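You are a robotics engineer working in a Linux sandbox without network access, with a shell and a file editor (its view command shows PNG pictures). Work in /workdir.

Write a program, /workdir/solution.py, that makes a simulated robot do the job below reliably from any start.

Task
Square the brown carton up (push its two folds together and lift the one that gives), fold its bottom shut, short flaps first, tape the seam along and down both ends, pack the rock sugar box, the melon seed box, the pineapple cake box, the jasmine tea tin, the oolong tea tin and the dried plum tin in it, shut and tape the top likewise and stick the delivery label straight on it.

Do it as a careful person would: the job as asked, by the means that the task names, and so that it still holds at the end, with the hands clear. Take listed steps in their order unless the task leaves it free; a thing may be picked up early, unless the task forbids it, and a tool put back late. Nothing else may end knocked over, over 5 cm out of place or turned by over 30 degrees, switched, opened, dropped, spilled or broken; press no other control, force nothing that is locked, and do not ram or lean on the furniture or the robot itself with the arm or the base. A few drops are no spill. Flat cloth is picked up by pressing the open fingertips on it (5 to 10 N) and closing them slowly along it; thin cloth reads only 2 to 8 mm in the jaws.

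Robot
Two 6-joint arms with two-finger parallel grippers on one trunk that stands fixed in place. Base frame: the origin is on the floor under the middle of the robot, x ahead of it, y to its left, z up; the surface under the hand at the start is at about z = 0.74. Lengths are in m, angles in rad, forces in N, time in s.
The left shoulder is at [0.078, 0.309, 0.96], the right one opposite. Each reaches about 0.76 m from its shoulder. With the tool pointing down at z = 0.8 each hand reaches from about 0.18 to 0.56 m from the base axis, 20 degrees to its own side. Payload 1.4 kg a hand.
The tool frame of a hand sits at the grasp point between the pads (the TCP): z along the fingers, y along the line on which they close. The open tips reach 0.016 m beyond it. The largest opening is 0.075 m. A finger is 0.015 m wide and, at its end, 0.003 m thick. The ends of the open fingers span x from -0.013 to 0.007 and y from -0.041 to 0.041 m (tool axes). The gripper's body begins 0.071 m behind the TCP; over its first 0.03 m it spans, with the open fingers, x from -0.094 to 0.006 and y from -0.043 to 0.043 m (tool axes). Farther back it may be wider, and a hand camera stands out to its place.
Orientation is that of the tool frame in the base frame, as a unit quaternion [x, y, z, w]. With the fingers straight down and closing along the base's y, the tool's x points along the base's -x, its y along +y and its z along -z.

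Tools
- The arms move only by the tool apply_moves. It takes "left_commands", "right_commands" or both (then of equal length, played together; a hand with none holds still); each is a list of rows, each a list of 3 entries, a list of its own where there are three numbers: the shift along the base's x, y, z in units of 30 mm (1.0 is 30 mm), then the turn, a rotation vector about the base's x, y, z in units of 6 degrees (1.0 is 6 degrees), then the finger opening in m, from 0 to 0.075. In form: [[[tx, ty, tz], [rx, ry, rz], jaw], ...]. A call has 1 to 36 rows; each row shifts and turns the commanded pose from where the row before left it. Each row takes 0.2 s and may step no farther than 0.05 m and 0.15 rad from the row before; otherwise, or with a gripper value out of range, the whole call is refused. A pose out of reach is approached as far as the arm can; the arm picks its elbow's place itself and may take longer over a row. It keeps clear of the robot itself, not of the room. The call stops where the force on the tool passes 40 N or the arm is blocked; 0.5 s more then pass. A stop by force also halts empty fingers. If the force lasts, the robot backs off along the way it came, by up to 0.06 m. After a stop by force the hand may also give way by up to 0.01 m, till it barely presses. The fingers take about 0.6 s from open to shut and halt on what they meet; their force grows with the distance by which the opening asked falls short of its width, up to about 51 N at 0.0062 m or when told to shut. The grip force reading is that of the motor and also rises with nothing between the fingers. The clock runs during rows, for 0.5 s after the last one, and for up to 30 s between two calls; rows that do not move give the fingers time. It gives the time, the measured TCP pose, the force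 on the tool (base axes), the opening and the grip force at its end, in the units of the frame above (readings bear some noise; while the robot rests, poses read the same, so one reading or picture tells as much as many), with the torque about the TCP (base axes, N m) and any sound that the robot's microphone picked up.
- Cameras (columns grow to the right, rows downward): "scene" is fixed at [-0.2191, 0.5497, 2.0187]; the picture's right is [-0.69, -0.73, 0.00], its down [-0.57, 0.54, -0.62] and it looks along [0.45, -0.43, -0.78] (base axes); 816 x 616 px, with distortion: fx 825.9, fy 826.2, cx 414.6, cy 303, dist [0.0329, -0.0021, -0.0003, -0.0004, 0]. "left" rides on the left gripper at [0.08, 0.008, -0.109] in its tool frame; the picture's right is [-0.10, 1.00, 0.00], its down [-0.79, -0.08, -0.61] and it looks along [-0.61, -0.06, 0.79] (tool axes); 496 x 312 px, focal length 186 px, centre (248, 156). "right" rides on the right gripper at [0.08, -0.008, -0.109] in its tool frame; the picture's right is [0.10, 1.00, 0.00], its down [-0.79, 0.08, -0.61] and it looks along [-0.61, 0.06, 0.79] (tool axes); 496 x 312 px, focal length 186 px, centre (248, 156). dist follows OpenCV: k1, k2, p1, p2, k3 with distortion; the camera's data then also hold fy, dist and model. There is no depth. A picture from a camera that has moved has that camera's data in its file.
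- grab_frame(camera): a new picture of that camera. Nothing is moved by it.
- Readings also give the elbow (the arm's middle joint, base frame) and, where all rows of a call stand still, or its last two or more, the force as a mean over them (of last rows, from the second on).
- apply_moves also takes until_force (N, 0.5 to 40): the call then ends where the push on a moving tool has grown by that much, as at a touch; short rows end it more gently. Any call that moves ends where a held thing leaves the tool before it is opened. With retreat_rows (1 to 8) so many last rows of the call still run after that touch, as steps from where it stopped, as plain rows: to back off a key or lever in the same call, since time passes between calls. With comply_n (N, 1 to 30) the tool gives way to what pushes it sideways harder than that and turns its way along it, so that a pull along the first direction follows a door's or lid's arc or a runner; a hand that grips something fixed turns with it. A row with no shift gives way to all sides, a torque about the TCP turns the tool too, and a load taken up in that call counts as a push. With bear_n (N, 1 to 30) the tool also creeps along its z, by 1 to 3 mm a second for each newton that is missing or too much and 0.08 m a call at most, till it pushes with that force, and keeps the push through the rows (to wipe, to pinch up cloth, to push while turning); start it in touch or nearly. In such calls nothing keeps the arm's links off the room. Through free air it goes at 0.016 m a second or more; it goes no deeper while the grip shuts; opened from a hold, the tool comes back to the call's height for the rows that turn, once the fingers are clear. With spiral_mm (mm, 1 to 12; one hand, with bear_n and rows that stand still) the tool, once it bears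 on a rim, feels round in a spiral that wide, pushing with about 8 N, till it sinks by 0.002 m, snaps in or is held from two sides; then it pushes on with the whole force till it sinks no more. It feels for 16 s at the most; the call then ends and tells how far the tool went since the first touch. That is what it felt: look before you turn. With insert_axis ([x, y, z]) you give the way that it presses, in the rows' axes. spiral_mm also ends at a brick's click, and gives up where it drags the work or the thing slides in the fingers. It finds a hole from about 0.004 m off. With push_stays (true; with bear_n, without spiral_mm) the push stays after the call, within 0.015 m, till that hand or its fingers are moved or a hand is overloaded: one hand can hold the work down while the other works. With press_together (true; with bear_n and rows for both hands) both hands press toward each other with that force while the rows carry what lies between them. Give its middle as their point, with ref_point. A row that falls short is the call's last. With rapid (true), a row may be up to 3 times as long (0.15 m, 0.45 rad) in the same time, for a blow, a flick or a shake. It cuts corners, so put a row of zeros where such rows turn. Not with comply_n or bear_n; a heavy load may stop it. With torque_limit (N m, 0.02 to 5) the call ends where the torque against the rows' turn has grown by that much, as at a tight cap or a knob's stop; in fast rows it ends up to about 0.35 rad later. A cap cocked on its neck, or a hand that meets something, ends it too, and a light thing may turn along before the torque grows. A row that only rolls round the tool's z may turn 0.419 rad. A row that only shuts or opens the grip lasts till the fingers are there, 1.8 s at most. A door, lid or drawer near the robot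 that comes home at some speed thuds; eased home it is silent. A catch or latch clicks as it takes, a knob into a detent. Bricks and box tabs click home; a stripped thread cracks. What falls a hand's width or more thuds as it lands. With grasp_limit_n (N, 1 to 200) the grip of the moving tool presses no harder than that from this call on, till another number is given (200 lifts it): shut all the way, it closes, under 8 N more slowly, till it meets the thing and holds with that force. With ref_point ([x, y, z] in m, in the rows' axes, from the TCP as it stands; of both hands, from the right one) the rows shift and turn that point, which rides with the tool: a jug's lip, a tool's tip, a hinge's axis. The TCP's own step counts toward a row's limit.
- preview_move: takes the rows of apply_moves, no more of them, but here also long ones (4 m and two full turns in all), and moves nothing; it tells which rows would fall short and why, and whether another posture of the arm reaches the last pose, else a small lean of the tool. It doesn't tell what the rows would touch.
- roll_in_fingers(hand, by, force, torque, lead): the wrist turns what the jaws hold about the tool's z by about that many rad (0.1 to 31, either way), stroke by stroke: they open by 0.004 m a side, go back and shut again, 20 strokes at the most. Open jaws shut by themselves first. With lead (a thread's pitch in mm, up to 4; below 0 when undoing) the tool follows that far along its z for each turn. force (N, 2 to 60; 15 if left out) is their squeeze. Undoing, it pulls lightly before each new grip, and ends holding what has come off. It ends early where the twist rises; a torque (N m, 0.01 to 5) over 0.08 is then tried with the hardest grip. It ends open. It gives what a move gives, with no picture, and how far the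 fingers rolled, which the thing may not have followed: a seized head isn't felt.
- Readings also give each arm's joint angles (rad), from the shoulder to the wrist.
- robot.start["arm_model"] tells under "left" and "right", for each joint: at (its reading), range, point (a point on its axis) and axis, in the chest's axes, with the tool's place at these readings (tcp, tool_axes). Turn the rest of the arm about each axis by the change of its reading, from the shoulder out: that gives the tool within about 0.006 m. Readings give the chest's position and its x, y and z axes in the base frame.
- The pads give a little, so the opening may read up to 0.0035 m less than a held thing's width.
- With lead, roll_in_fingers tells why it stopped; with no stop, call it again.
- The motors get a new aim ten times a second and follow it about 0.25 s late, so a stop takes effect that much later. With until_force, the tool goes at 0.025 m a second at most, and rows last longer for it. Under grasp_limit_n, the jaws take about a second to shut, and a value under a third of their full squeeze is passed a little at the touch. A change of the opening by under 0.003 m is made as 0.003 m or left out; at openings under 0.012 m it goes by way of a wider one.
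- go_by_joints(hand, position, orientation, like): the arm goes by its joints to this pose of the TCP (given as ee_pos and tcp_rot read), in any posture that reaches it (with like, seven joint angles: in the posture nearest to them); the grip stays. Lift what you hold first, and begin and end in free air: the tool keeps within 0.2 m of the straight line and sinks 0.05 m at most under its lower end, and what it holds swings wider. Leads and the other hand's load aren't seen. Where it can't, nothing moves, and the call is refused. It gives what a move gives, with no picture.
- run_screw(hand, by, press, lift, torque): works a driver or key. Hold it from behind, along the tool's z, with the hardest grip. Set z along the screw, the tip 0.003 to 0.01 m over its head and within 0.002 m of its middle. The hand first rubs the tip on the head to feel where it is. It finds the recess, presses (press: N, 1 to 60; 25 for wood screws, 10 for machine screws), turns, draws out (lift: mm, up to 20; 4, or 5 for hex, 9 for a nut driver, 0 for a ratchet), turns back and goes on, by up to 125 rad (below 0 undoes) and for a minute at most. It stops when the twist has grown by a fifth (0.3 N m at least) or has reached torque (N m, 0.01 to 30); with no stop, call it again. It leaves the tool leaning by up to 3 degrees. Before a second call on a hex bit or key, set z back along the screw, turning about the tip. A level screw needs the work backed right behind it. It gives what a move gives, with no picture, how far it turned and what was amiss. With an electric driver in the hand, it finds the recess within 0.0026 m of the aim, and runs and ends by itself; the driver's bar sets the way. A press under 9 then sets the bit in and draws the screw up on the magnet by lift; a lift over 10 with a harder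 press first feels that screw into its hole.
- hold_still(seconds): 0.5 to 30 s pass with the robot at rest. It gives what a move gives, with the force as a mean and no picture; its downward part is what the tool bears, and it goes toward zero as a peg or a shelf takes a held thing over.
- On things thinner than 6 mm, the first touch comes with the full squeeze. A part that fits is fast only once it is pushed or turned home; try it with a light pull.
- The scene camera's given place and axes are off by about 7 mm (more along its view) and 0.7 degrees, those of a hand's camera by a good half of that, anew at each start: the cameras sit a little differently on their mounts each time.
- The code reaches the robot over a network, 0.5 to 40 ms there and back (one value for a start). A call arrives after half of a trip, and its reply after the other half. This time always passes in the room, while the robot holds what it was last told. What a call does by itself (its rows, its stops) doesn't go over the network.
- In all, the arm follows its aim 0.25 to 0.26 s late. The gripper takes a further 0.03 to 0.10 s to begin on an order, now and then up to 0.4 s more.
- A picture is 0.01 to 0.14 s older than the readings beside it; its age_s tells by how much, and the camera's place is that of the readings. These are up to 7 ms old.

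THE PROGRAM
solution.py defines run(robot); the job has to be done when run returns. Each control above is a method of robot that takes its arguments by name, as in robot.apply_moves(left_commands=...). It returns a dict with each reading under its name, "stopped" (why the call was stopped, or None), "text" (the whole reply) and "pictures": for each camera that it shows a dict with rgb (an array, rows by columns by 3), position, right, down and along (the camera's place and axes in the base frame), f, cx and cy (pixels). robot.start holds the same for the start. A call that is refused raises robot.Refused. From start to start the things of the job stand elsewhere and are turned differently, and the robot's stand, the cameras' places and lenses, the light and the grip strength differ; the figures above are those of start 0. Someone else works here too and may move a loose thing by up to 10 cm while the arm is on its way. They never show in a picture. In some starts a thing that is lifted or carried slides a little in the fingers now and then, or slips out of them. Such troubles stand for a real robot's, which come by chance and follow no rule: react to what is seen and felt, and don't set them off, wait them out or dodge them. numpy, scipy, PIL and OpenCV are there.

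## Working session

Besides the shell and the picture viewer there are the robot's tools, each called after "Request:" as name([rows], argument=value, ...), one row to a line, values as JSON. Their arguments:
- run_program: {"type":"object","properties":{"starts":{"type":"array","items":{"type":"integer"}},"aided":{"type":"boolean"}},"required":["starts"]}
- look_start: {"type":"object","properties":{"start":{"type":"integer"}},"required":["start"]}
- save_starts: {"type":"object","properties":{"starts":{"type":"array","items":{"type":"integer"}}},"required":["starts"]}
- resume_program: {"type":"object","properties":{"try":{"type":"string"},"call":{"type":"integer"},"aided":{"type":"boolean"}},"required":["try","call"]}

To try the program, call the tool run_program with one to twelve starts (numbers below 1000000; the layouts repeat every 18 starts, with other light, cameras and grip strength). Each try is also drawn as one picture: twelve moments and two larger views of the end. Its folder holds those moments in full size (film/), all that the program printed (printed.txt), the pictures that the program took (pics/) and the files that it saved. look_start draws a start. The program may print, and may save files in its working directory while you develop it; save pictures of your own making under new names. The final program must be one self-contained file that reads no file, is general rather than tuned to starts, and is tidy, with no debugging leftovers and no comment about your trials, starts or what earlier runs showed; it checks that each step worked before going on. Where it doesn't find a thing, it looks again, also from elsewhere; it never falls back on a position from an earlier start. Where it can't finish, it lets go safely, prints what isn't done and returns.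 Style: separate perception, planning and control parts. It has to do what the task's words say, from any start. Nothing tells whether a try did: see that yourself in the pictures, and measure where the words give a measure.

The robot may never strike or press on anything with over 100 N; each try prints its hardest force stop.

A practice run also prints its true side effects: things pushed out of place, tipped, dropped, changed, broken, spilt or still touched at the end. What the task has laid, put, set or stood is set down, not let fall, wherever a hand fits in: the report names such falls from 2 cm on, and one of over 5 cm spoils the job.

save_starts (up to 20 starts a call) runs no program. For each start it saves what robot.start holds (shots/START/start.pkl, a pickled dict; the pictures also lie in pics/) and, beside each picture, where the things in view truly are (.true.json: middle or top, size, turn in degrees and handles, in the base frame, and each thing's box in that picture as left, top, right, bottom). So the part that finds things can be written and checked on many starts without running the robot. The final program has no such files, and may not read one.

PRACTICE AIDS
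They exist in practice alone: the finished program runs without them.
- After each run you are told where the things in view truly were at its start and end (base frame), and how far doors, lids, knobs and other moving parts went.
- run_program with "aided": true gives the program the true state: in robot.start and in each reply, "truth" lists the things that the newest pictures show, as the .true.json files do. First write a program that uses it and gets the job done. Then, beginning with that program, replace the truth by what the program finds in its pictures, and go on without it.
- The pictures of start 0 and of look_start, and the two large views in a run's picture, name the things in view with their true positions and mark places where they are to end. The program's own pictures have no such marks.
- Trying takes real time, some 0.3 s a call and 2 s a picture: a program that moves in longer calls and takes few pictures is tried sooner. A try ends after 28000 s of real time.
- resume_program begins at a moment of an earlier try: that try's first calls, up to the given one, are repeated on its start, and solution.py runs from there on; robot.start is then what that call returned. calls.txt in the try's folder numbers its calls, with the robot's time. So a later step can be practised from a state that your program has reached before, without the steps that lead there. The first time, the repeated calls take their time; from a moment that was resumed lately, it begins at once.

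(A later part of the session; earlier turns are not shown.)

Request:
resume_program(try="096_start42", call=33, aided=true)

```text
start 42: the program ran to its end; ended at 213 s after 112 calls; force stops 1, the hardest at 40 N; side effects: none; picture: runs/107_start42/film.png
truly, at the start (base frame, m): brown carton middle [0.45, -0.204, 0.742], turned -71.0 degrees; rock sugar box middle [0.365, 0.137, 0.758], turned -10.0 degrees; brown carton inside top [0.408, -0.219, 0.818], turned -71.0 degrees; melon seed box middle [0.485, 0.147, 0.759], turned 136.0 degrees; pineapple cake box middle [0.649, 0.107, 0.755], turned -103.0 degrees; jasmine tea tin middle [0.415, 0.01, 0.76], turned 158.0 degrees; oolong tea tin middle [0.76, 0.069, 0.76], turned -36.0 degrees; dried plum tin middle [0.538, -0.003, 0.757], turned 33.0 degrees; delivery label middle [0.656, -0.058, 0.815], turned -97.0 degrees; brown carton left bottom flap middle [0.358, -0.198, 0.748], turned to 0.0 degrees (shut 90.0, open 0.0); brown carton front bottom flap middle [0.366, -0.233, 0.742], turned to 0.0 degrees (shut 90.0, open 0.0); brown carton left wall middle [0.439, -0.171, 0.748], turned to 2.0 degrees (shut 90.0, open 0.0); brown carton back bottom flap middle [0.414, -0.375, 0.751], turned to 0.0 degrees (shut 90.0, open 0.0); brown carton back wall middle [0.498, -0.346, 0.751], turned to 178.0 degrees (shut 90.0, open 0.0); brown carton left top flap middle [0.519, -0.144, 0.748], turned to 0.0 degrees (shut 90.0, open 0.0); brown carton front top flap middle [0.534, -0.176, 0.742], turned to 0.0 degrees (shut 90.0, open 0.0)
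truly, at the end (base frame, m): rock sugar box middle [0.365, 0.137, 0.758], turned -11.0 degrees; melon seed box middle [0.512, 0.182, 0.759], turned 116.0 degrees; pineapple cake box middle [0.649, 0.107, 0.755], turned -103.0 degrees; jasmine tea tin middle [0.457, 0.159, 0.76], turned -174.0 degrees; oolong tea tin middle [0.76, 0.069, 0.76], turned -36.0 degrees; dried plum tin middle [0.594, 0.12, 0.757], turned 43.0 degrees; delivery label middle [0.656, -0.058, 0.815], turned -97.0 degrees; brown carton back bottom flap middle [0.382, -0.115, 0.751], turned to 0.5 degrees (shut 90.0, open 0.0); brown carton front bottom flap middle [0.422, 0.029, 0.742], turned to 0.3 degrees (shut 90.0, open 0.0); brown carton back wall middle [0.467, -0.139, 0.751], turned to 178.0 degrees (shut 90.0, open 0.0); brown carton left bottom flap middle [0.435, 0.062, 0.748], turned to 0.0 degrees (shut 90.0, open 0.0); brown carton right wall middle [0.458, -0.173, 0.744], turned to 2.0 degrees (shut 90.0, open 0.0); brown carton left wall middle [0.517, 0.039, 0.748], turned to 2.0 degrees (shut 90.0, open 0.0); brown carton back top flap middle [0.553, -0.163, 0.751], turned to 0.0 degrees (shut 90.0, open 0.0); brown carton front top flap middle [0.593, -0.019, 0.742], turned to -0.0 degrees (shut 90.0, open 0.0); brown carton right top flap middle [0.54, -0.196, 0.744], turned to -0.0 degrees (shut 90.0, open 0.0)
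truly, parts that move: brown carton left bottom flap turns from 90 (shut) to 0 (open) degrees: 0 at the start, 0 to 0 on the way, 0 at the end; brown carton front bottom flap turns from 90 (shut) to 0 (open) degrees: 0 at the start, 0 to 0.3 on the way, 0.3 at the end; brown carton left wall turns from 90 (shut) to 0 (open) degrees: 2 at the start, 2 to 9 on the way, 2 at the end; brown carton back bottom flap turns from 90 (shut) to 0 (open) degrees: 0 at the start, 0 to 0.5 on the way, 0.5 at the end; brown carton back wall turns from 90 (shut) to 0 (open) degrees: 178 at the start, 171 to 178 on the way, 178 at the end; brown carton left top flap turns from 90 (shut) to 0 (open) degrees: 0 at the start, 0 to 0 on the way, 0 at the end; brown carton front top flap turns from 90 (shut) to 0 (open) degrees: 0 at the start, 0 to 0.1 on the way, -0 at the end; brown carton back top flap turns from 90 (shut) to 0 (open) degrees: 0 at the start, 0 to 0 on the way, 0 at the end
sq_prep  call 48 cpu 3 [ 433 -183  742] y-96 t0 sh2 B 0 0 0 0 T 0 -0 0 0
(7, 0, 32, 0, 25): [2.0 z5 F22] [2.0 z10 F21] [2.0 z19 F21] rest 2.0
(7, 20, 32, 0, 25): [2.8 z8 F20] [5.1 z15 F20] [9.0 z25 F20] rest 2.0
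(1, 20, 32, 0, 25): [2.0 z3 F22] [2.0 z9 F21] [2.0 z16 F21] rest 2.0
(7, 0, 15, 0, 25): [2.0 z11 F0] [2.0 z15 F0] [2.0 z23 F0] rest 2.0
(7, -10, 32, 0, 25): [2.0 z1 F-0] [2.0 z3 F1] [2.0 z9 F-0] rest 2.0
(1, 0, 32, 0, 25): [2.0 z5 F-0] [2.0 z9 F0] [2.0 z17 F0] rest 2.0
T stopped in row 4 (right hand): the force on the tool passed its limit at 40 N (the readings are from after the stop)
   at leg 0 of 1 [ 436 -174  743] y-97 t-1 sh2 B 0 0 0 0 T 0 -0 -0 0 [ 2. -0.  5.] [-20.  48.  -1.] 0.0 0.0
T the right hand is not where it should be
(7, 0, 32, 0, 25): [2.0 z13 F-0] [2.0 z17 F-0] [2.0 z25 F-0] rest 2.0
exp  call 145 cpu 1 [ 436 -174  743] y-97 t-1 sh2 B 0 -0 0 0 T 0 -0 -0 0
DONE recovered at []
```

```bash
cd /workdir && ls && wc -l src/*.py
```

```text
dev
pics
runs
shots
solution.py
src
start0
v
   125 src/a_geometry.py
   192 src/b_arm.py
   266 src/c_things.py
   291 src/d_vision.py
   305 src/d_wfind.py
   199 src/e_travel.py
   143 src/f0_plan.py
   218 src/f1_carton.py
    97 src/f2_flaps.py
   153 src/f3_tape.py
   139 src/f5_goods.py
    68 src/f6_label.py
   201 src/g_control.py
   216 src/h_work.py
   142 src/i_setup.py
    98 src/j_pack.py
    92 src/k_job.py
  2945 total
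```

```bash
cd /workdir && cat src/f1_carton.py
```

```text
# ======================================================================================
# Planning: opening the carton and moving it about
# ======================================================================================

# The angle of the right wall, and the pushes on its fold, inward and down, that take it there.
SQUEEZE = [(0, 15, 0), (2, 25, 0.5), (5, 27, 1.5), (10, 26, 2.7), (15, 24, 4), (20, 19, 5), (30, 14, 5), (42, 11, 6),
           (54, 8, 6.5), (66, 6.5, 8), (78, 5, 9), (90, 3, 12), (100, 1.2, 12)]
OVERBEND = [(110, 0, 10), (122, 0, 8), (130, 0, 7), (137, 0, 7)]
GIVES = 20                                  # the push at which the flat carton opens
CAUGHT = 20                                 # from this angle on the open fingers can catch the right fold


def between(a, b, step=0.03):
    """A thing on its way from one place to another, the ends included."""
    spin = wrap(b.yaw - a.yaw)
    count = 2 + int(max(norm(b.place - a.place) / step, abs(spin) / 10))
    return [replace(a, place=a.place + (b.place - a.place) * t, yaw=a.yaw + spin * t) for t in np.linspace(0, 1, count)]


def passing(a, b):
    """How the carton may come to rest on its way from one place and shape to another."""
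    if a.lying != b.lying:
        return [b]
    if isinstance(b, FlatCarton):
        return between(a, b)
    a = a.opened(15) if isinstance(a, FlatCarton) else a
    first, last = (np.minimum([c.shear, *c.flaps.values()], [100] + [90] * 4) for c in (a, b))
    count = max(len(between(a, b)), 2 + int(np.abs(last - first).max() / 11))
    return [replace(b, place=place, yaw=yaw, shear=shear, flaps=dict(zip(b.flaps, flaps))) for place, yaw, (shear, *flaps)
            in zip(*(np.linspace(*ends, count) for ends in ((a.place, b.place), (a.yaw, b.yaw), (first, last))))]


def moved_to(thing, goal):
    return replace(thing, place=goal.place, yaw=goal.yaw)


def riding(waypoint, a, b):
    """A waypoint that goes along with a thing from one place to another."""
    return waypoint.turned(turn(Z, b.yaw - a.yaw), a.place).shifted(b.place - a.place)


def inward(hand, yaw, lean, slant):
    """Tool frame with the fingers down, leaning toward the other hand along yaw and slanting away from the robot."""
    return aim(yaw + 90, 90 - slant) @ turn(X, SIDE[hand] * lean)


def outward(hand, point, pitch):
    """Tool frame with the fingers pointing straight away from the arm's base."""
    return aim(azimuth(point - arm_base(hand)), pitch)


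def sliding(flat, goal):
    """Ways to slide the flat carton to a goal, with a fingertip bearing on each half."""
    pairs = [((-0.15, 0), (0.15, 0)), ((-0.11, 0), (0.11, 0)), ((-0.165, -0.09), (0.12, 0)), ((-0.15, 0), (0.15, 0.08))]
    for spots, *pitches in itertools.product(pairs, *[(72, GRIPPING_PITCH)] * 2):
        def at(c, bear=0.0, up=0.0, drag=0.0):
            pair = {}
            for hand, spot, pitch in zip(SIDE, spots, pitches):
                point, first, last = (f.place + turn(Z, f.yaw) @ vec(*spot, 0) for f in (c, flat, goal))
                pair[hand] = replace(pressing(point + (flat.size[2] + up) * Z, outward(hand, point, pitch), 0),
                                     force=drag * (last - first) / max(0.02, norm(last - first)) - bear * Z)
            return pair

        yield [*(reach(hand, at(flat, up=0.07)[hand]) for hand in SIDE),
               both(at(flat, up=0.01)), both(at(flat, 5), rows=3),
               both(*(at(c, 5, drag=3.2) for c in between(flat, goal)), speed=0.05, rows=2, level=True, after=goal),
               both(at(goal), at(goal, up=0.07), rows=3)]


def astride(foot, along, R, angle, push=0.0, bear=0.0):
    """The open hand astride the right fold: one fingertip bears on the top wall, the other pushes from outside."""
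    wall, jaw = 2 * HALF_WIDTH, 0.065
    top = BOARD + wall * sin(angle)
    up = top - jaw * R[2, 1]
    out = max(wall * cos(angle) - (top - up) * (R[:, 2] @ along) / R[2, 2], up * cos(angle) / sin(angle))
    outer = foot + (out + BOARD / 2) * along + up * Z
    return replace(pressing(outer + jaw / 2 * R[:, 1], R, 0, jaw), force=-push * along - bear * Z,
                   point=at_height(outer + jaw * R[:, 1], outer[2]))


def squaring(carton):
    """Ways to push the two folds together, lift the right one and bend the creases well past square.

    The left fingertip is planted beside the left fold. The shut right hand starts the right fold on its way;
    then it catches it between its open fingers, to bear it over. The carton may stand open at the start.
    """
    flat, shear = carton.flattened(), carton.shear
    along, ahead = heading(flat.yaw), heading(flat.yaw + 90)
    swept = (standing_block(flat.place - 0.02 * along, (0.41, flat.size[1], 0.16), flat.yaw),
             standing_block(flat.fold(LEFT) - 0.055 * along, (0.11, flat.size[1], 0.11), flat.yaw, TABLE + 0.05))
    for offset, slant in itertools.product((0, -0.03, 0.03), (20, 32)):
        foot = flat.fold(RIGHT) - 0.149 * along + offset * ahead

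        def stopping(angle, push=0.0):
            R = inward(LEFT, flat.yaw, np.interp(angle, [30, 90], [32, 42]), slant - 10)
            return replace(pressing(flat.fold(LEFT) - 0.008 * along + offset * ahead, R, 0),
                           force=0.85 * push * along - (3 + push / 3) * (push > 0) * Z)

        def lifting(angle, push=0.0, bear=0.0):
            R = inward(RIGHT, flat.yaw, -np.interp(angle, [20, 90], [0, 15]), slant + angle / 18)
            tip = foot + (0.15 * cos(angle) + np.interp(angle, [20, 90], [0.003, 0.008])) * along
            return fingertip(tip + (0.15 * sin(angle) + np.interp(angle, [0, 10], [0.007, -0.004])) * Z, R,
                             -push * along - bear * Z)

        def bending(angle, *forces):
            return astride(foot, along, inward(RIGHT, flat.yaw, 22, slant - 5), angle, *forces)

        def squeezing(right, first, last, after):
            stages = [(first, 3, 2 * (first > 0))] + [stage for stage in SQUEEZE if first <= stage[0] <= last]
            return both(*({LEFT: stopping(*stage[:2]), RIGHT: right(*stage)} for stage in stages), rows=4, after=after)

        caught = max(CAUGHT, shear - 8)
        catching = bending(caught).shifted(0.008 * along)
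        beside = {LEFT: stopping(shear).shifted(0.008 * Z), RIGHT: catching.shifted(0.05 * Z)}
        starting = []
        if shear < CAUGHT:
            starting = [replace(squeezing(lifting, shear, 78, flat.opened(78)), hold=1,
                                comfort=(STALL - Arm(RIGHT).lead(lifting(0, GIVES))) / 0.05),
                        both(*({LEFT: stopping(angle, 3), RIGHT: lifting(angle).shifted(gap * along)}
                               for angle, gap in ((60, 0), (42, 0.005), (30, 0.025))), rows=2, after=flat.opened(30)),
                        move(RIGHT, lifting(30).shifted(0.025 * along + 0.06 * Z), beside[RIGHT].shifted(0.02 * Z))]
            beside[RIGHT] = lifting(shear).shifted((0.012 + shear / 4000) * along)
        yield [*(reach(hand, beside[hand].shifted(0.07 * Z)) for hand in SIDE), both(beside, exact=True, swept=swept),
               *starting, move(RIGHT, catching, after=flat.opened(caught)), squeezing(bending, caught, 100, flat.opened(100)),
               move(LEFT, *(stopping(100).shifted(up * Z - out * along) for up, out in ((0.004, 0), (0.05, 0.035), (0.19, 0.06)))),
               move(RIGHT, *(bending(*stage) for stage in OVERBEND), rows=4, hold=12, after=flat.opened(135)),
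               move(RIGHT, bending(125, 0, 4), bending(110, 0, 3), bending(100, 0, 2), bending(93),
                    bending(93).shifted(0.06 * Z + 0.03 * along), rows=3, after=flat.opened(90))]


def dragging(carton, goal):
    """Ways to pinch an upright long flap and slide the carton to a goal."""
    way = between(carton, goal)
    for pitch, along, side, flip, hand in itertools.product((85, 65, 45), (0, -0.06, 0.06), LONG_FLAPS, (0, 180), SIDE):
        if carton.flaps[side] < 20:
            grasp = on_flap(carton, side, Waypoint(carton.hinge(side)[0] + (FLAP - 0.015) * Z + along * carton.along,
                                                   aim(carton.yaw + flip, pitch), 0.04))
            end = riding(grasp, carton, goal)
            yield [reach(hand, grasp.shifted(0.07 * Z)), move(hand, grasp), pinch_card(hand, grasp),
                   move(hand, *(replace(riding(grasp, carton, c), jaw=0, force=0.5 * Z) for c in way), speed=0.06,
                        level=True, after=goal, swept=[c.hull() for c in way[1:]]),
                   release(hand, end), move(hand, end.shifted(0.07 * Z))]


def at_end(hand, point, yaw, lean, slant, push=0.0, gap=0.0, lift=0.0):
    """A hand with its fingertips at its end of the carton, in line with a point in the carton's middle."""
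    return fingertip(point - SIDE[hand] * (HALF_LENGTH + 0.005 + gap) * heading(yaw), inward(hand, yaw, lean, slant),
                     SIDE[hand] * push * heading(yaw) + lift * Z)


def shoving(carton, goal):
    """Ways to slide the carton to a goal between the fingertips of both hands."""
    way, height = between(carton, goal), carton.middle()[2] - TABLE + 0.01
    push = 7 if carton.taped and not carton.lying else 4.5
    leans = (35, 22) if carton.lying or min(carton.flaps[side] for side in SHORT_FLAPS) < 30 else (30, 20, 12)

    def handiest(hand, arm):
        def room(stance):
            return min(0.25, *(arm.aims(at_end(hand, c.point(up=height), c.yaw, *stance, push))[1] for c in (carton, goal)))

        return sorted(itertools.product(leans, (20, 0, 35, 50)), key=room, reverse=True)[:4]

    for stances in itertools.product(*(handiest(hand, Arm(hand)) for hand in SIDE)):
        def at(c, share, gap=0.0, back=0.0):
            pair = {hand: at_end(hand, c.point(up=height), c.yaw, *stance, share * push, gap) for hand, stance in zip(SIDE, stances)}
            return {hand: w.shifted(-back * w.R[:, 2]) for hand, w in pair.items()}

        yield [*(reach(hand, at(carton, 0, 0.016, 0.05)[hand]) for hand in SIDE),
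               both(at(carton, 0, 0.014), at(carton, 1), rows=3),
               both(*(at(c, 1) for c in way), at(goal, 1), rows=2, level=True, after=goal, swept=[c.hull() for c in way[1:]]),
               both(at(goal, 0, 0.014), at(goal, 0, 0.016, 0.05), rows=2)]


def shifting(carton, goal):
    """Ways to slide the carton to a goal, whatever its shape."""
    if isinstance(carton, FlatCarton):
        return sliding(carton, goal)
    return itertools.chain(() if carton.lying else dragging(carton, goal), shoving(carton, goal))


def rolling(carton):
    """Ways to take the carton between the fingertips at its centre of mass and roll it over its far edge.

    The hands lift it and turn it through most of the way in the air; the table takes it round the rest.
    """
    grip, hull = carton.balance() - 0.005 * carton.across, carton.hull()
    high, back = grip[2] - TABLE, ((hull.corners() - grip) @ carton.across).max()
    radius, start = math.hypot(back, high), azimuth((-back, high))
    after = replace(carton, lying=False) if carton.lying else replace(carton, lying=True, taped=True, flaps=UNFOLDED)
    bear = 2 if after.taped else 1.5    # the open flaps take less
    for first, drift, lean in itertools.product((65, 55), (0, -0.02, -0.04), (42, 33)):
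        def at(point, turned, push, gap=0.0, lift=0.0):
            """An untaped carton tends to fold up again; a skewed grip holds it square."""
            skew = (0 if after.taped else 0.007) * (cos(turned) * Z + sin(turned) * carton.across)
            return {hand: at_end(hand, point - SIDE[hand] * skew, carton.yaw, lean, max(5, first - turned), push, gap, lift)
                    for hand in SIDE}

        def arc(turned):
            edge = at_height(grip, TABLE) + (drift - high) * carton.across
            return edge + radius * (cos(start - turned) * carton.across + sin(start - turned) * Z)

        def in_air(share):
            height = radius * max(sin(start - spin * share - ahead) for ahead in (-10, 5, 20)) + 0.01
            return at(at_height(grip + (arc(lands) - grip) * share, TABLE + height), spin * share, 9, lift=0.8)

        spin, lands, end = first - 5, first - 13, arc(90)
        after = replace(after, place=at_height(after.place + end - after.balance(), TABLE))
        over_edge = [at(arc(turned) - 0.003 * Z, max(spin, turned), 9, lift=-bear) for turned in (lands, (lands + 90) / 2, 90, 90)]
        upper = standing_block(grip + drift / 2 * carton.across, (0.23, 2 * radius, 0.2), carton.yaw, TABLE + 0.09)
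        yield [*(reach(hand, at(grip + 0.07 * Z, 15, 0, 0.035)[hand]) for hand in SIDE),
               both(at(grip, 0, 0, 0.012), exact=True),
               both(at(grip, 0, 3), at(grip, 0, 9), rows=3, slack=0.022),
               both(*map(in_air, np.linspace(0, 1, 6)), *over_edge, speed=0.06, rows=3, after=after,
                    swept=(upper, after.hull()), comfort=(spin - (start - 90) + 16) / 30),
               both(at(end, 90, 0), at(end, 90, 0, 0.015), rows=3),
               both(at(end + 0.07 * Z, first - 25, 0, 0.04))]
```

```bash
cd /workdir && cat src/h_work.py src/k_job.py
```

```text
# ======================================================================================
# The job: looking and getting about
# ======================================================================================

NAMES = ['carton', 'gun', 'feeder'] + [good.name for good in GOODS]
BEFORE_LOOKING = [standing_block(vec(0.5, -0.1), (0.9, 1.6, 0.09)), standing_block(vec(0.9, -0.3), (0.5, 1.2, 0.33)),
                  standing_block(vec(0.6, -0.9), (0.9, 0.5, 0.17))]


class Workplace:
    """The robot with what it knows of the things around it."""

    def __init__(self, robot):
        self.arms = Arms(robot)
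        self.eyes = Eyes(self.arms)
        self.things, self.packed = {}, []
        self.shapes = []        # those that the carton has gone through since it was last seen
        self.table, self.fixtures, self.gun_home = None, BEFORE_LOOKING, None
        scene = View.of(robot.start['pictures'][SCENE])
        self.scene_camera = scene.position
        self.parked = {hand: parking_posture(self.arms.arm[hand], scene, self.fixtures) for hand in SIDE}

    @property
    def carton(self):
        return self.things['carton']

    def others(self, *names):
        return [thing for name, thing in self.things.items() if name not in names]

    def space(self, hand, *without, extra=(), alone=False):
        """What a hand has to keep clear of, leaving out the named things."""
        return Space(self.arms.arm[hand], blocks_of([*self.others(*without), *extra]) + self.fixtures,
                     None if alone else self.arms.balls(OTHER[hand]), self.arms.load[hand])

    def travel_to(self, hand, q, jaw, *without):
        self.arms.by_joints(hand, plan_travel(self.space(hand, *without), self.arms.joints(hand), q, jaw), jaw)

    def travel(self, hand, waypoint, *without):
        self.travel_to(hand, self.arms.arm[hand].joints(waypoint.p, waypoint.R)[0], waypoint.jaw, *without)

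    def park(self, *hands):
        for hand in hands or SIDE:
            if norm(self.arms.joints(hand) - self.parked[hand]) > 0.15:
                self.travel_to(hand, self.parked[hand], self.arms.command[hand][2])

    def planner(self, name='carton', *without):
        """A planner for work on the named thing that begins with the arms parked."""
        return Planner(self.arms.arm, self.parked, self.arms.load,
                       blocks_of(self.others(name, *without)) + self.fixtures, self.table)

    def perform(self, legs, name='carton'):
        """Go through the legs of a manoeuvre, checking after each that the hands did as planned."""
        arms = self.arms
        for leg in legs:
            if leg.after and name == 'carton':
                self.shapes += [self.carton, *passing(self.carton, leg.after)]
            ends = {hand: chain[-1] for hand, chain in leg.chains.items()}
            if leg.speed:
                arms.follow(leg.speed, leg.rows, **leg.chains)
            if leg.exact or leg.level:
                arms.settle(ends, leg.level)
            for hand, waypoint in ends.items():
                if not leg.speed:
                    self.travel(hand, waypoint)
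                if norm(arms.pose(hand)[0] - waypoint.p) > leg.slack:
                    raise Trouble(f'the {hand} hand is not where it should be')
                if leg.width and not leg.width[0] < arms.width(hand) < leg.width[1]:
                    raise Slipped(f'the {hand} hand does not hold what it should')
            if leg.sound and not arms.heard(leg.sound):
                raise Trouble('the tape does not come off the roll')
            if leg.hold:
                arms.wait(leg.hold)
            if leg.after:
                self.things[name] = leg.after

    def manoeuvre(self, options, what, name='carton', floor=0.0):
        legs, _ = self.planner(name).choose(options, self.things[name], floor)
        if legs is None:
            raise Trouble(f'no way to {what}')
        self.perform(legs, name)

    def inspect(self, *guesses, looks=1):
        """See how the carton stands: as believed or as one of the guesses. Both hands must be free."""
        carton, others, views = self.things['carton'], self.others('carton'), []
        target = carton.hull().middle
        for hand in (RIGHT, LEFT):
            self.park(OTHER[hand])
            q = watching(self.space(hand), target, self.scene_camera, self.arms.joints(hand))
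            self.travel_to(hand, self.parked[hand] if q is None else q, OPEN)
            views += [self.eyes.look(hand), self.eyes.look(SCENE)]
            found = find_carton([carton, *guesses], views, others) if len(views) >= 2 * looks else None
            if found is not None:
                self.things['carton'], self.shapes = found, []
                self.park(hand)
                return found
        raise Trouble('the carton is not to be seen as it should be')

    def shoot_from(self, hand, q):
        self.travel_to(hand, q, OPEN)
        return self.eyes.shoot(hand)

    def find(self, name, hand, from_here=False):
        """Find a thing anew with a free hand's camera and the scene camera, and failing that from elsewhere."""
        thing, others, views = self.things[name], self.others(name), []
        target = thing.place + 0.03 * Z
        first = None if from_here else watching(self.space(hand), target, self.scene_camera, self.arms.joints(hand))
        for turn_of_looking in range(4):
            if turn_of_looking:
                self.park(hand)
                hand = OTHER[hand] if self.arms.load[OTHER[hand]] is None else hand
                views.append(self.eyes.look(SCENE))
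                first = next(reversed(varied_viewpoints(self.space(hand), [target] * turn_of_looking)), None)
            if first is not None:
                self.travel_to(hand, first, OPEN)
            views += [self.eyes.look(hand)] + [self.eyes.look(SCENE) for _ in range(not turn_of_looking)]
            found = find_again(thing, views, others)
            if found is not None:
                self.things[name] = found
                return found
        raise Trouble(f'the {name} is not to be seen')

    def views_of(self, spots, facing=Z):
        """Views of spots on a face, one after the other: the scene camera's, then those of the free hands."""
        self.park()
        yield self.eyes.look(SCENE)
        options = facing_viewpoints({hand: self.space(hand) for hand in SIDE}, spots, facing, self.others())
        for hand, q in options[:1] + options[len(options) // 3:][:1]:
            self.travel_to(hand, q, OPEN)
            view = self.eyes.look(hand)
            self.park(hand)
            yield view

    def is_there(self, good):
        """Whether the top of a good, or the label, shows its colour where it is believed to be."""
        spots = good.top_spots()
        shares = (colour_share(view, spots, good.colour, self.others()) for view in self.views_of(spots))
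        return any(share is not None and share > 0.25 for share in shares)

    def refresh(self):
        """Notice, in a picture of the whole table, which things have been moved."""
        view = self.eyes.look(SCENE)
        for name, thing in list(self.things.items()):
            outline = Outline(view, thing.solids() + hiding(self.others(name)), 3)
            if name != 'carton' and len(outline.pixels) > 10 and outline.share() < SURE:
                self.things[name] = find_again(thing, [view], self.others(name)) or thing

    def draw_back(self, hand):
        """Stop pushing, and draw the hand with what it holds back from whatever it is at."""
        arms = self.arms
        arms.relax(hand)
        space, here = self.space(hand), arms.here(hand)
        if space.clearance(arms.joints(hand), arms.width(hand)) < 0.02:
            ways = [[here.shifted(t * way) for t in (0.3, 0.6, 1)] for up in (0.07, 0.12, 0.2, 0.03)
                    for way in (up * Z, up * Z - 0.04 * here.R[:, 2], -up * here.R[:, 2])]
            arms.go(hand, *max(ways, key=lambda way: sum(min(0.3, merit(space, [w], True)) for w in way)), speed=0.06)

    def back_off(self, hand):
        """Let go, and draw the hand back."""
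        arms = self.arms
        arms.load[hand] = None
        if arms.command[hand][2] == 0 and arms.width(hand) > 0.001:
            arms.go(hand, arms.here(hand, jaw=min(OPEN, arms.width(hand) + 0.02)), speed=0.03, rows=6)
        self.draw_back(hand)

    def attempt(self, step, *arguments, tries=4):
        """Do a step; after trouble, draw back, look again and go on from what is seen."""
        for left in reversed(range(tries)):
            try:
                if left < tries - 1:
                    self.recover()
                return step(*arguments)
            except Trouble as trouble:
                if not left:
                    raise
                print(f'Trying again: {trouble}.')

    def recover(self):
        self.arms.relax(*SIDE)
        for hand in SIDE:
            self.back_off(hand)
        self.park()
        if self.things:
            self.refresh()
            self.inspect(*self.shapes, looks=2 if self.shapes else 1)

    def survey(self):
        """Find all the things, and learn how the arms and cameras truly stand."""
        self.park()
        shots = [self.eyes.shoot(SCENE)]
        known = find_on_table([shots[0].view], {})
        if 'carton' not in known:
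            raise Trouble('the carton is not to be seen')
        carton = known['carton'].place
        goods = np.mean([known[g.name].place for g in GOODS if g.name in known] + [carton + vec(0.05, 0.33, 0)], axis=0)
        gun = known['gun'].place if 'gun' in known else carton + vec(0.04, -0.33, 0)
        feeder = known['feeder'].place if 'feeder' in known else carton + vec(0.22, 0.1, 0)
        between = (goods + carton) / 2
        targets = {LEFT: [goods, between, goods - 0.1 * X, (goods + feeder) / 2, between, goods + 0.1 * X, between],
                   RIGHT: [gun, (gun + carton) / 2, gun, between, (feeder + carton) / 2, between, goods]}
        for hand in SIDE:
            shots += [self.shoot_from(hand, q) for q in varied_viewpoints(self.space(hand), targets[hand])]
            self.park(hand)
        for _ in range(2):
            calibration, known, agreed = calibrate(shots, known)
            views = [calibration.view(shot) for shot in shots]
            known = find_on_table(views, confirmed(known, views))
        if min(agreed[hand] for hand in SIDE) < 4:
            raise Trouble('the cameras do not agree with each other')
        missing = [name for name in NAMES if name not in known]
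        if missing:
            raise Trouble('not to be seen: ' + ', '.join(missing))
        self.eyes.adopt(calibration)
        self.things, self.table = known, TableMap(views, known.values())
        self.fixtures, self.gun_home = self.table.blocks(), known['gun']


# ======================================================================================
# The job: the label, and the whole
# ======================================================================================

class Job(Packing):
    def label_planner(self):
        """A planner that keeps the carton off the label, but lets the fingers come near it."""
        planner, feeder = self.planner(), self.things['feeder']
        planner.blocks = blocks_of([*self.others('carton', 'feeder'), replace(feeder, loaded=False)]) + self.fixtures
        return planner

    def place_for_label(self):
        """Put the carton where the label can be laid on it; returns the hand and its roll that take the label there."""
        feeder = self.things['feeder']
        for hand, roll in ((RIGHT, -90), (RIGHT, 90), (LEFT, -90), (LEFT, 90)):
            def work(carton):
                return [(taking_label(feeder, hand, roll), carton), (laying_label(carton, feeder, hand, roll), carton)]

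            if self.planner('feeder', 'carton').choose(taking_label(feeder, hand, roll), feeder, 0.15)[0]:
                with contextlib.suppress(NoRoom):
                    self.make_room(work, vec(0.39, -0.1 - 0.12 * SIDE[hand], TABLE), -90 + 28 * SIDE[hand], 28, 0.3,
                                   self.label_planner())
                    return hand, roll
        raise Trouble('no way to bring the label to the carton')

    def lay_label(self):
        self.find('feeder', RIGHT)
        self.park()
        hand, roll = self.place_for_label()
        feeder = self.find('feeder', hand)
        self.park()
        self.manoeuvre(taking_label(feeder, hand, roll), 'take the label', 'feeder')
        self.things['feeder'] = replace(feeder, loaded=False)
        legs, _ = self.planner().choose(laying_label(self.carton, feeder, hand, roll), self.carton, -0.5)
        if legs is None:
            raise Trouble('no way to lay the label')
        self.perform(legs[:1])
        if (colour_share(self.eyes.look(SCENE), feeder.label().top_spots(), 'white', self.others()) or 0) > 0.7:
            raise Trouble('the label is still on the feeder')
        self.perform(legs[1:])

    def see_label(self):
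        views = []
        for view in self.views_of(self.carton.tape_spots()[0][0]):
            views.append(view)
            label = find_label(self.carton, views)
            if label is not None:
                return label
        raise Trouble('the label is not to be seen on the carton')

    def stick_label(self):
        feeder = self.things['feeder']
        if feeder.loaded or self.is_there(feeder.label()):
            self.things['feeder'] = replace(feeder, loaded=True)
            self.lay_label()
        self.manoeuvre(smoothing(self.see_label()), 'rub the label down')
        carton = self.inspect()
        label = self.see_label()
        over = np.abs((label.solids()[0].block().corners() - carton.place) @ carton.axes()).max(axis=0)
        if abs(wrap(label.yaw - carton.yaw, 180)) > 8 or over[0] > HALF_LENGTH + 0.005 or over[1] > HALF_WIDTH + 0.005:
            print('The label does not lie quite straight on the top.')

    def let_go(self):
        """Draw both hands back and park them, as far as that can be done."""
        for hand in SIDE:
            with contextlib.suppress(Trouble):
                self.back_off(hand)
        for hand in SIDE:
            with contextlib.suppress(Trouble):
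                self.park(hand)


def run(robot):
    job = Job(robot)
    steps = [('find the things', job.survey),
             ('square the carton up', job.square_up),
             ('stand it bottom up', job.stand_up),
             ('fold the short bottom flaps', job.fold_short_flaps),
             ('shut and tape the bottom', job.tape),
             ('turn the carton over', job.turn_over),
             ('pack the goods', job.pack),
             ('fold the short top flaps', job.fold_short_flaps),
             ('shut and tape the top', job.tape),
             ('put the tape gun back', job.put_gun_home),
             ('stick the label on', job.stick_label)]
    for done, (_, step) in enumerate(steps):
        try:
            job.attempt(step)
        except Trouble as trouble:
            print(f'Stopped: {trouble}. Not done: ' + ', '.join(what for what, _ in steps[done:]) + '.')
            break
    job.let_go()
```

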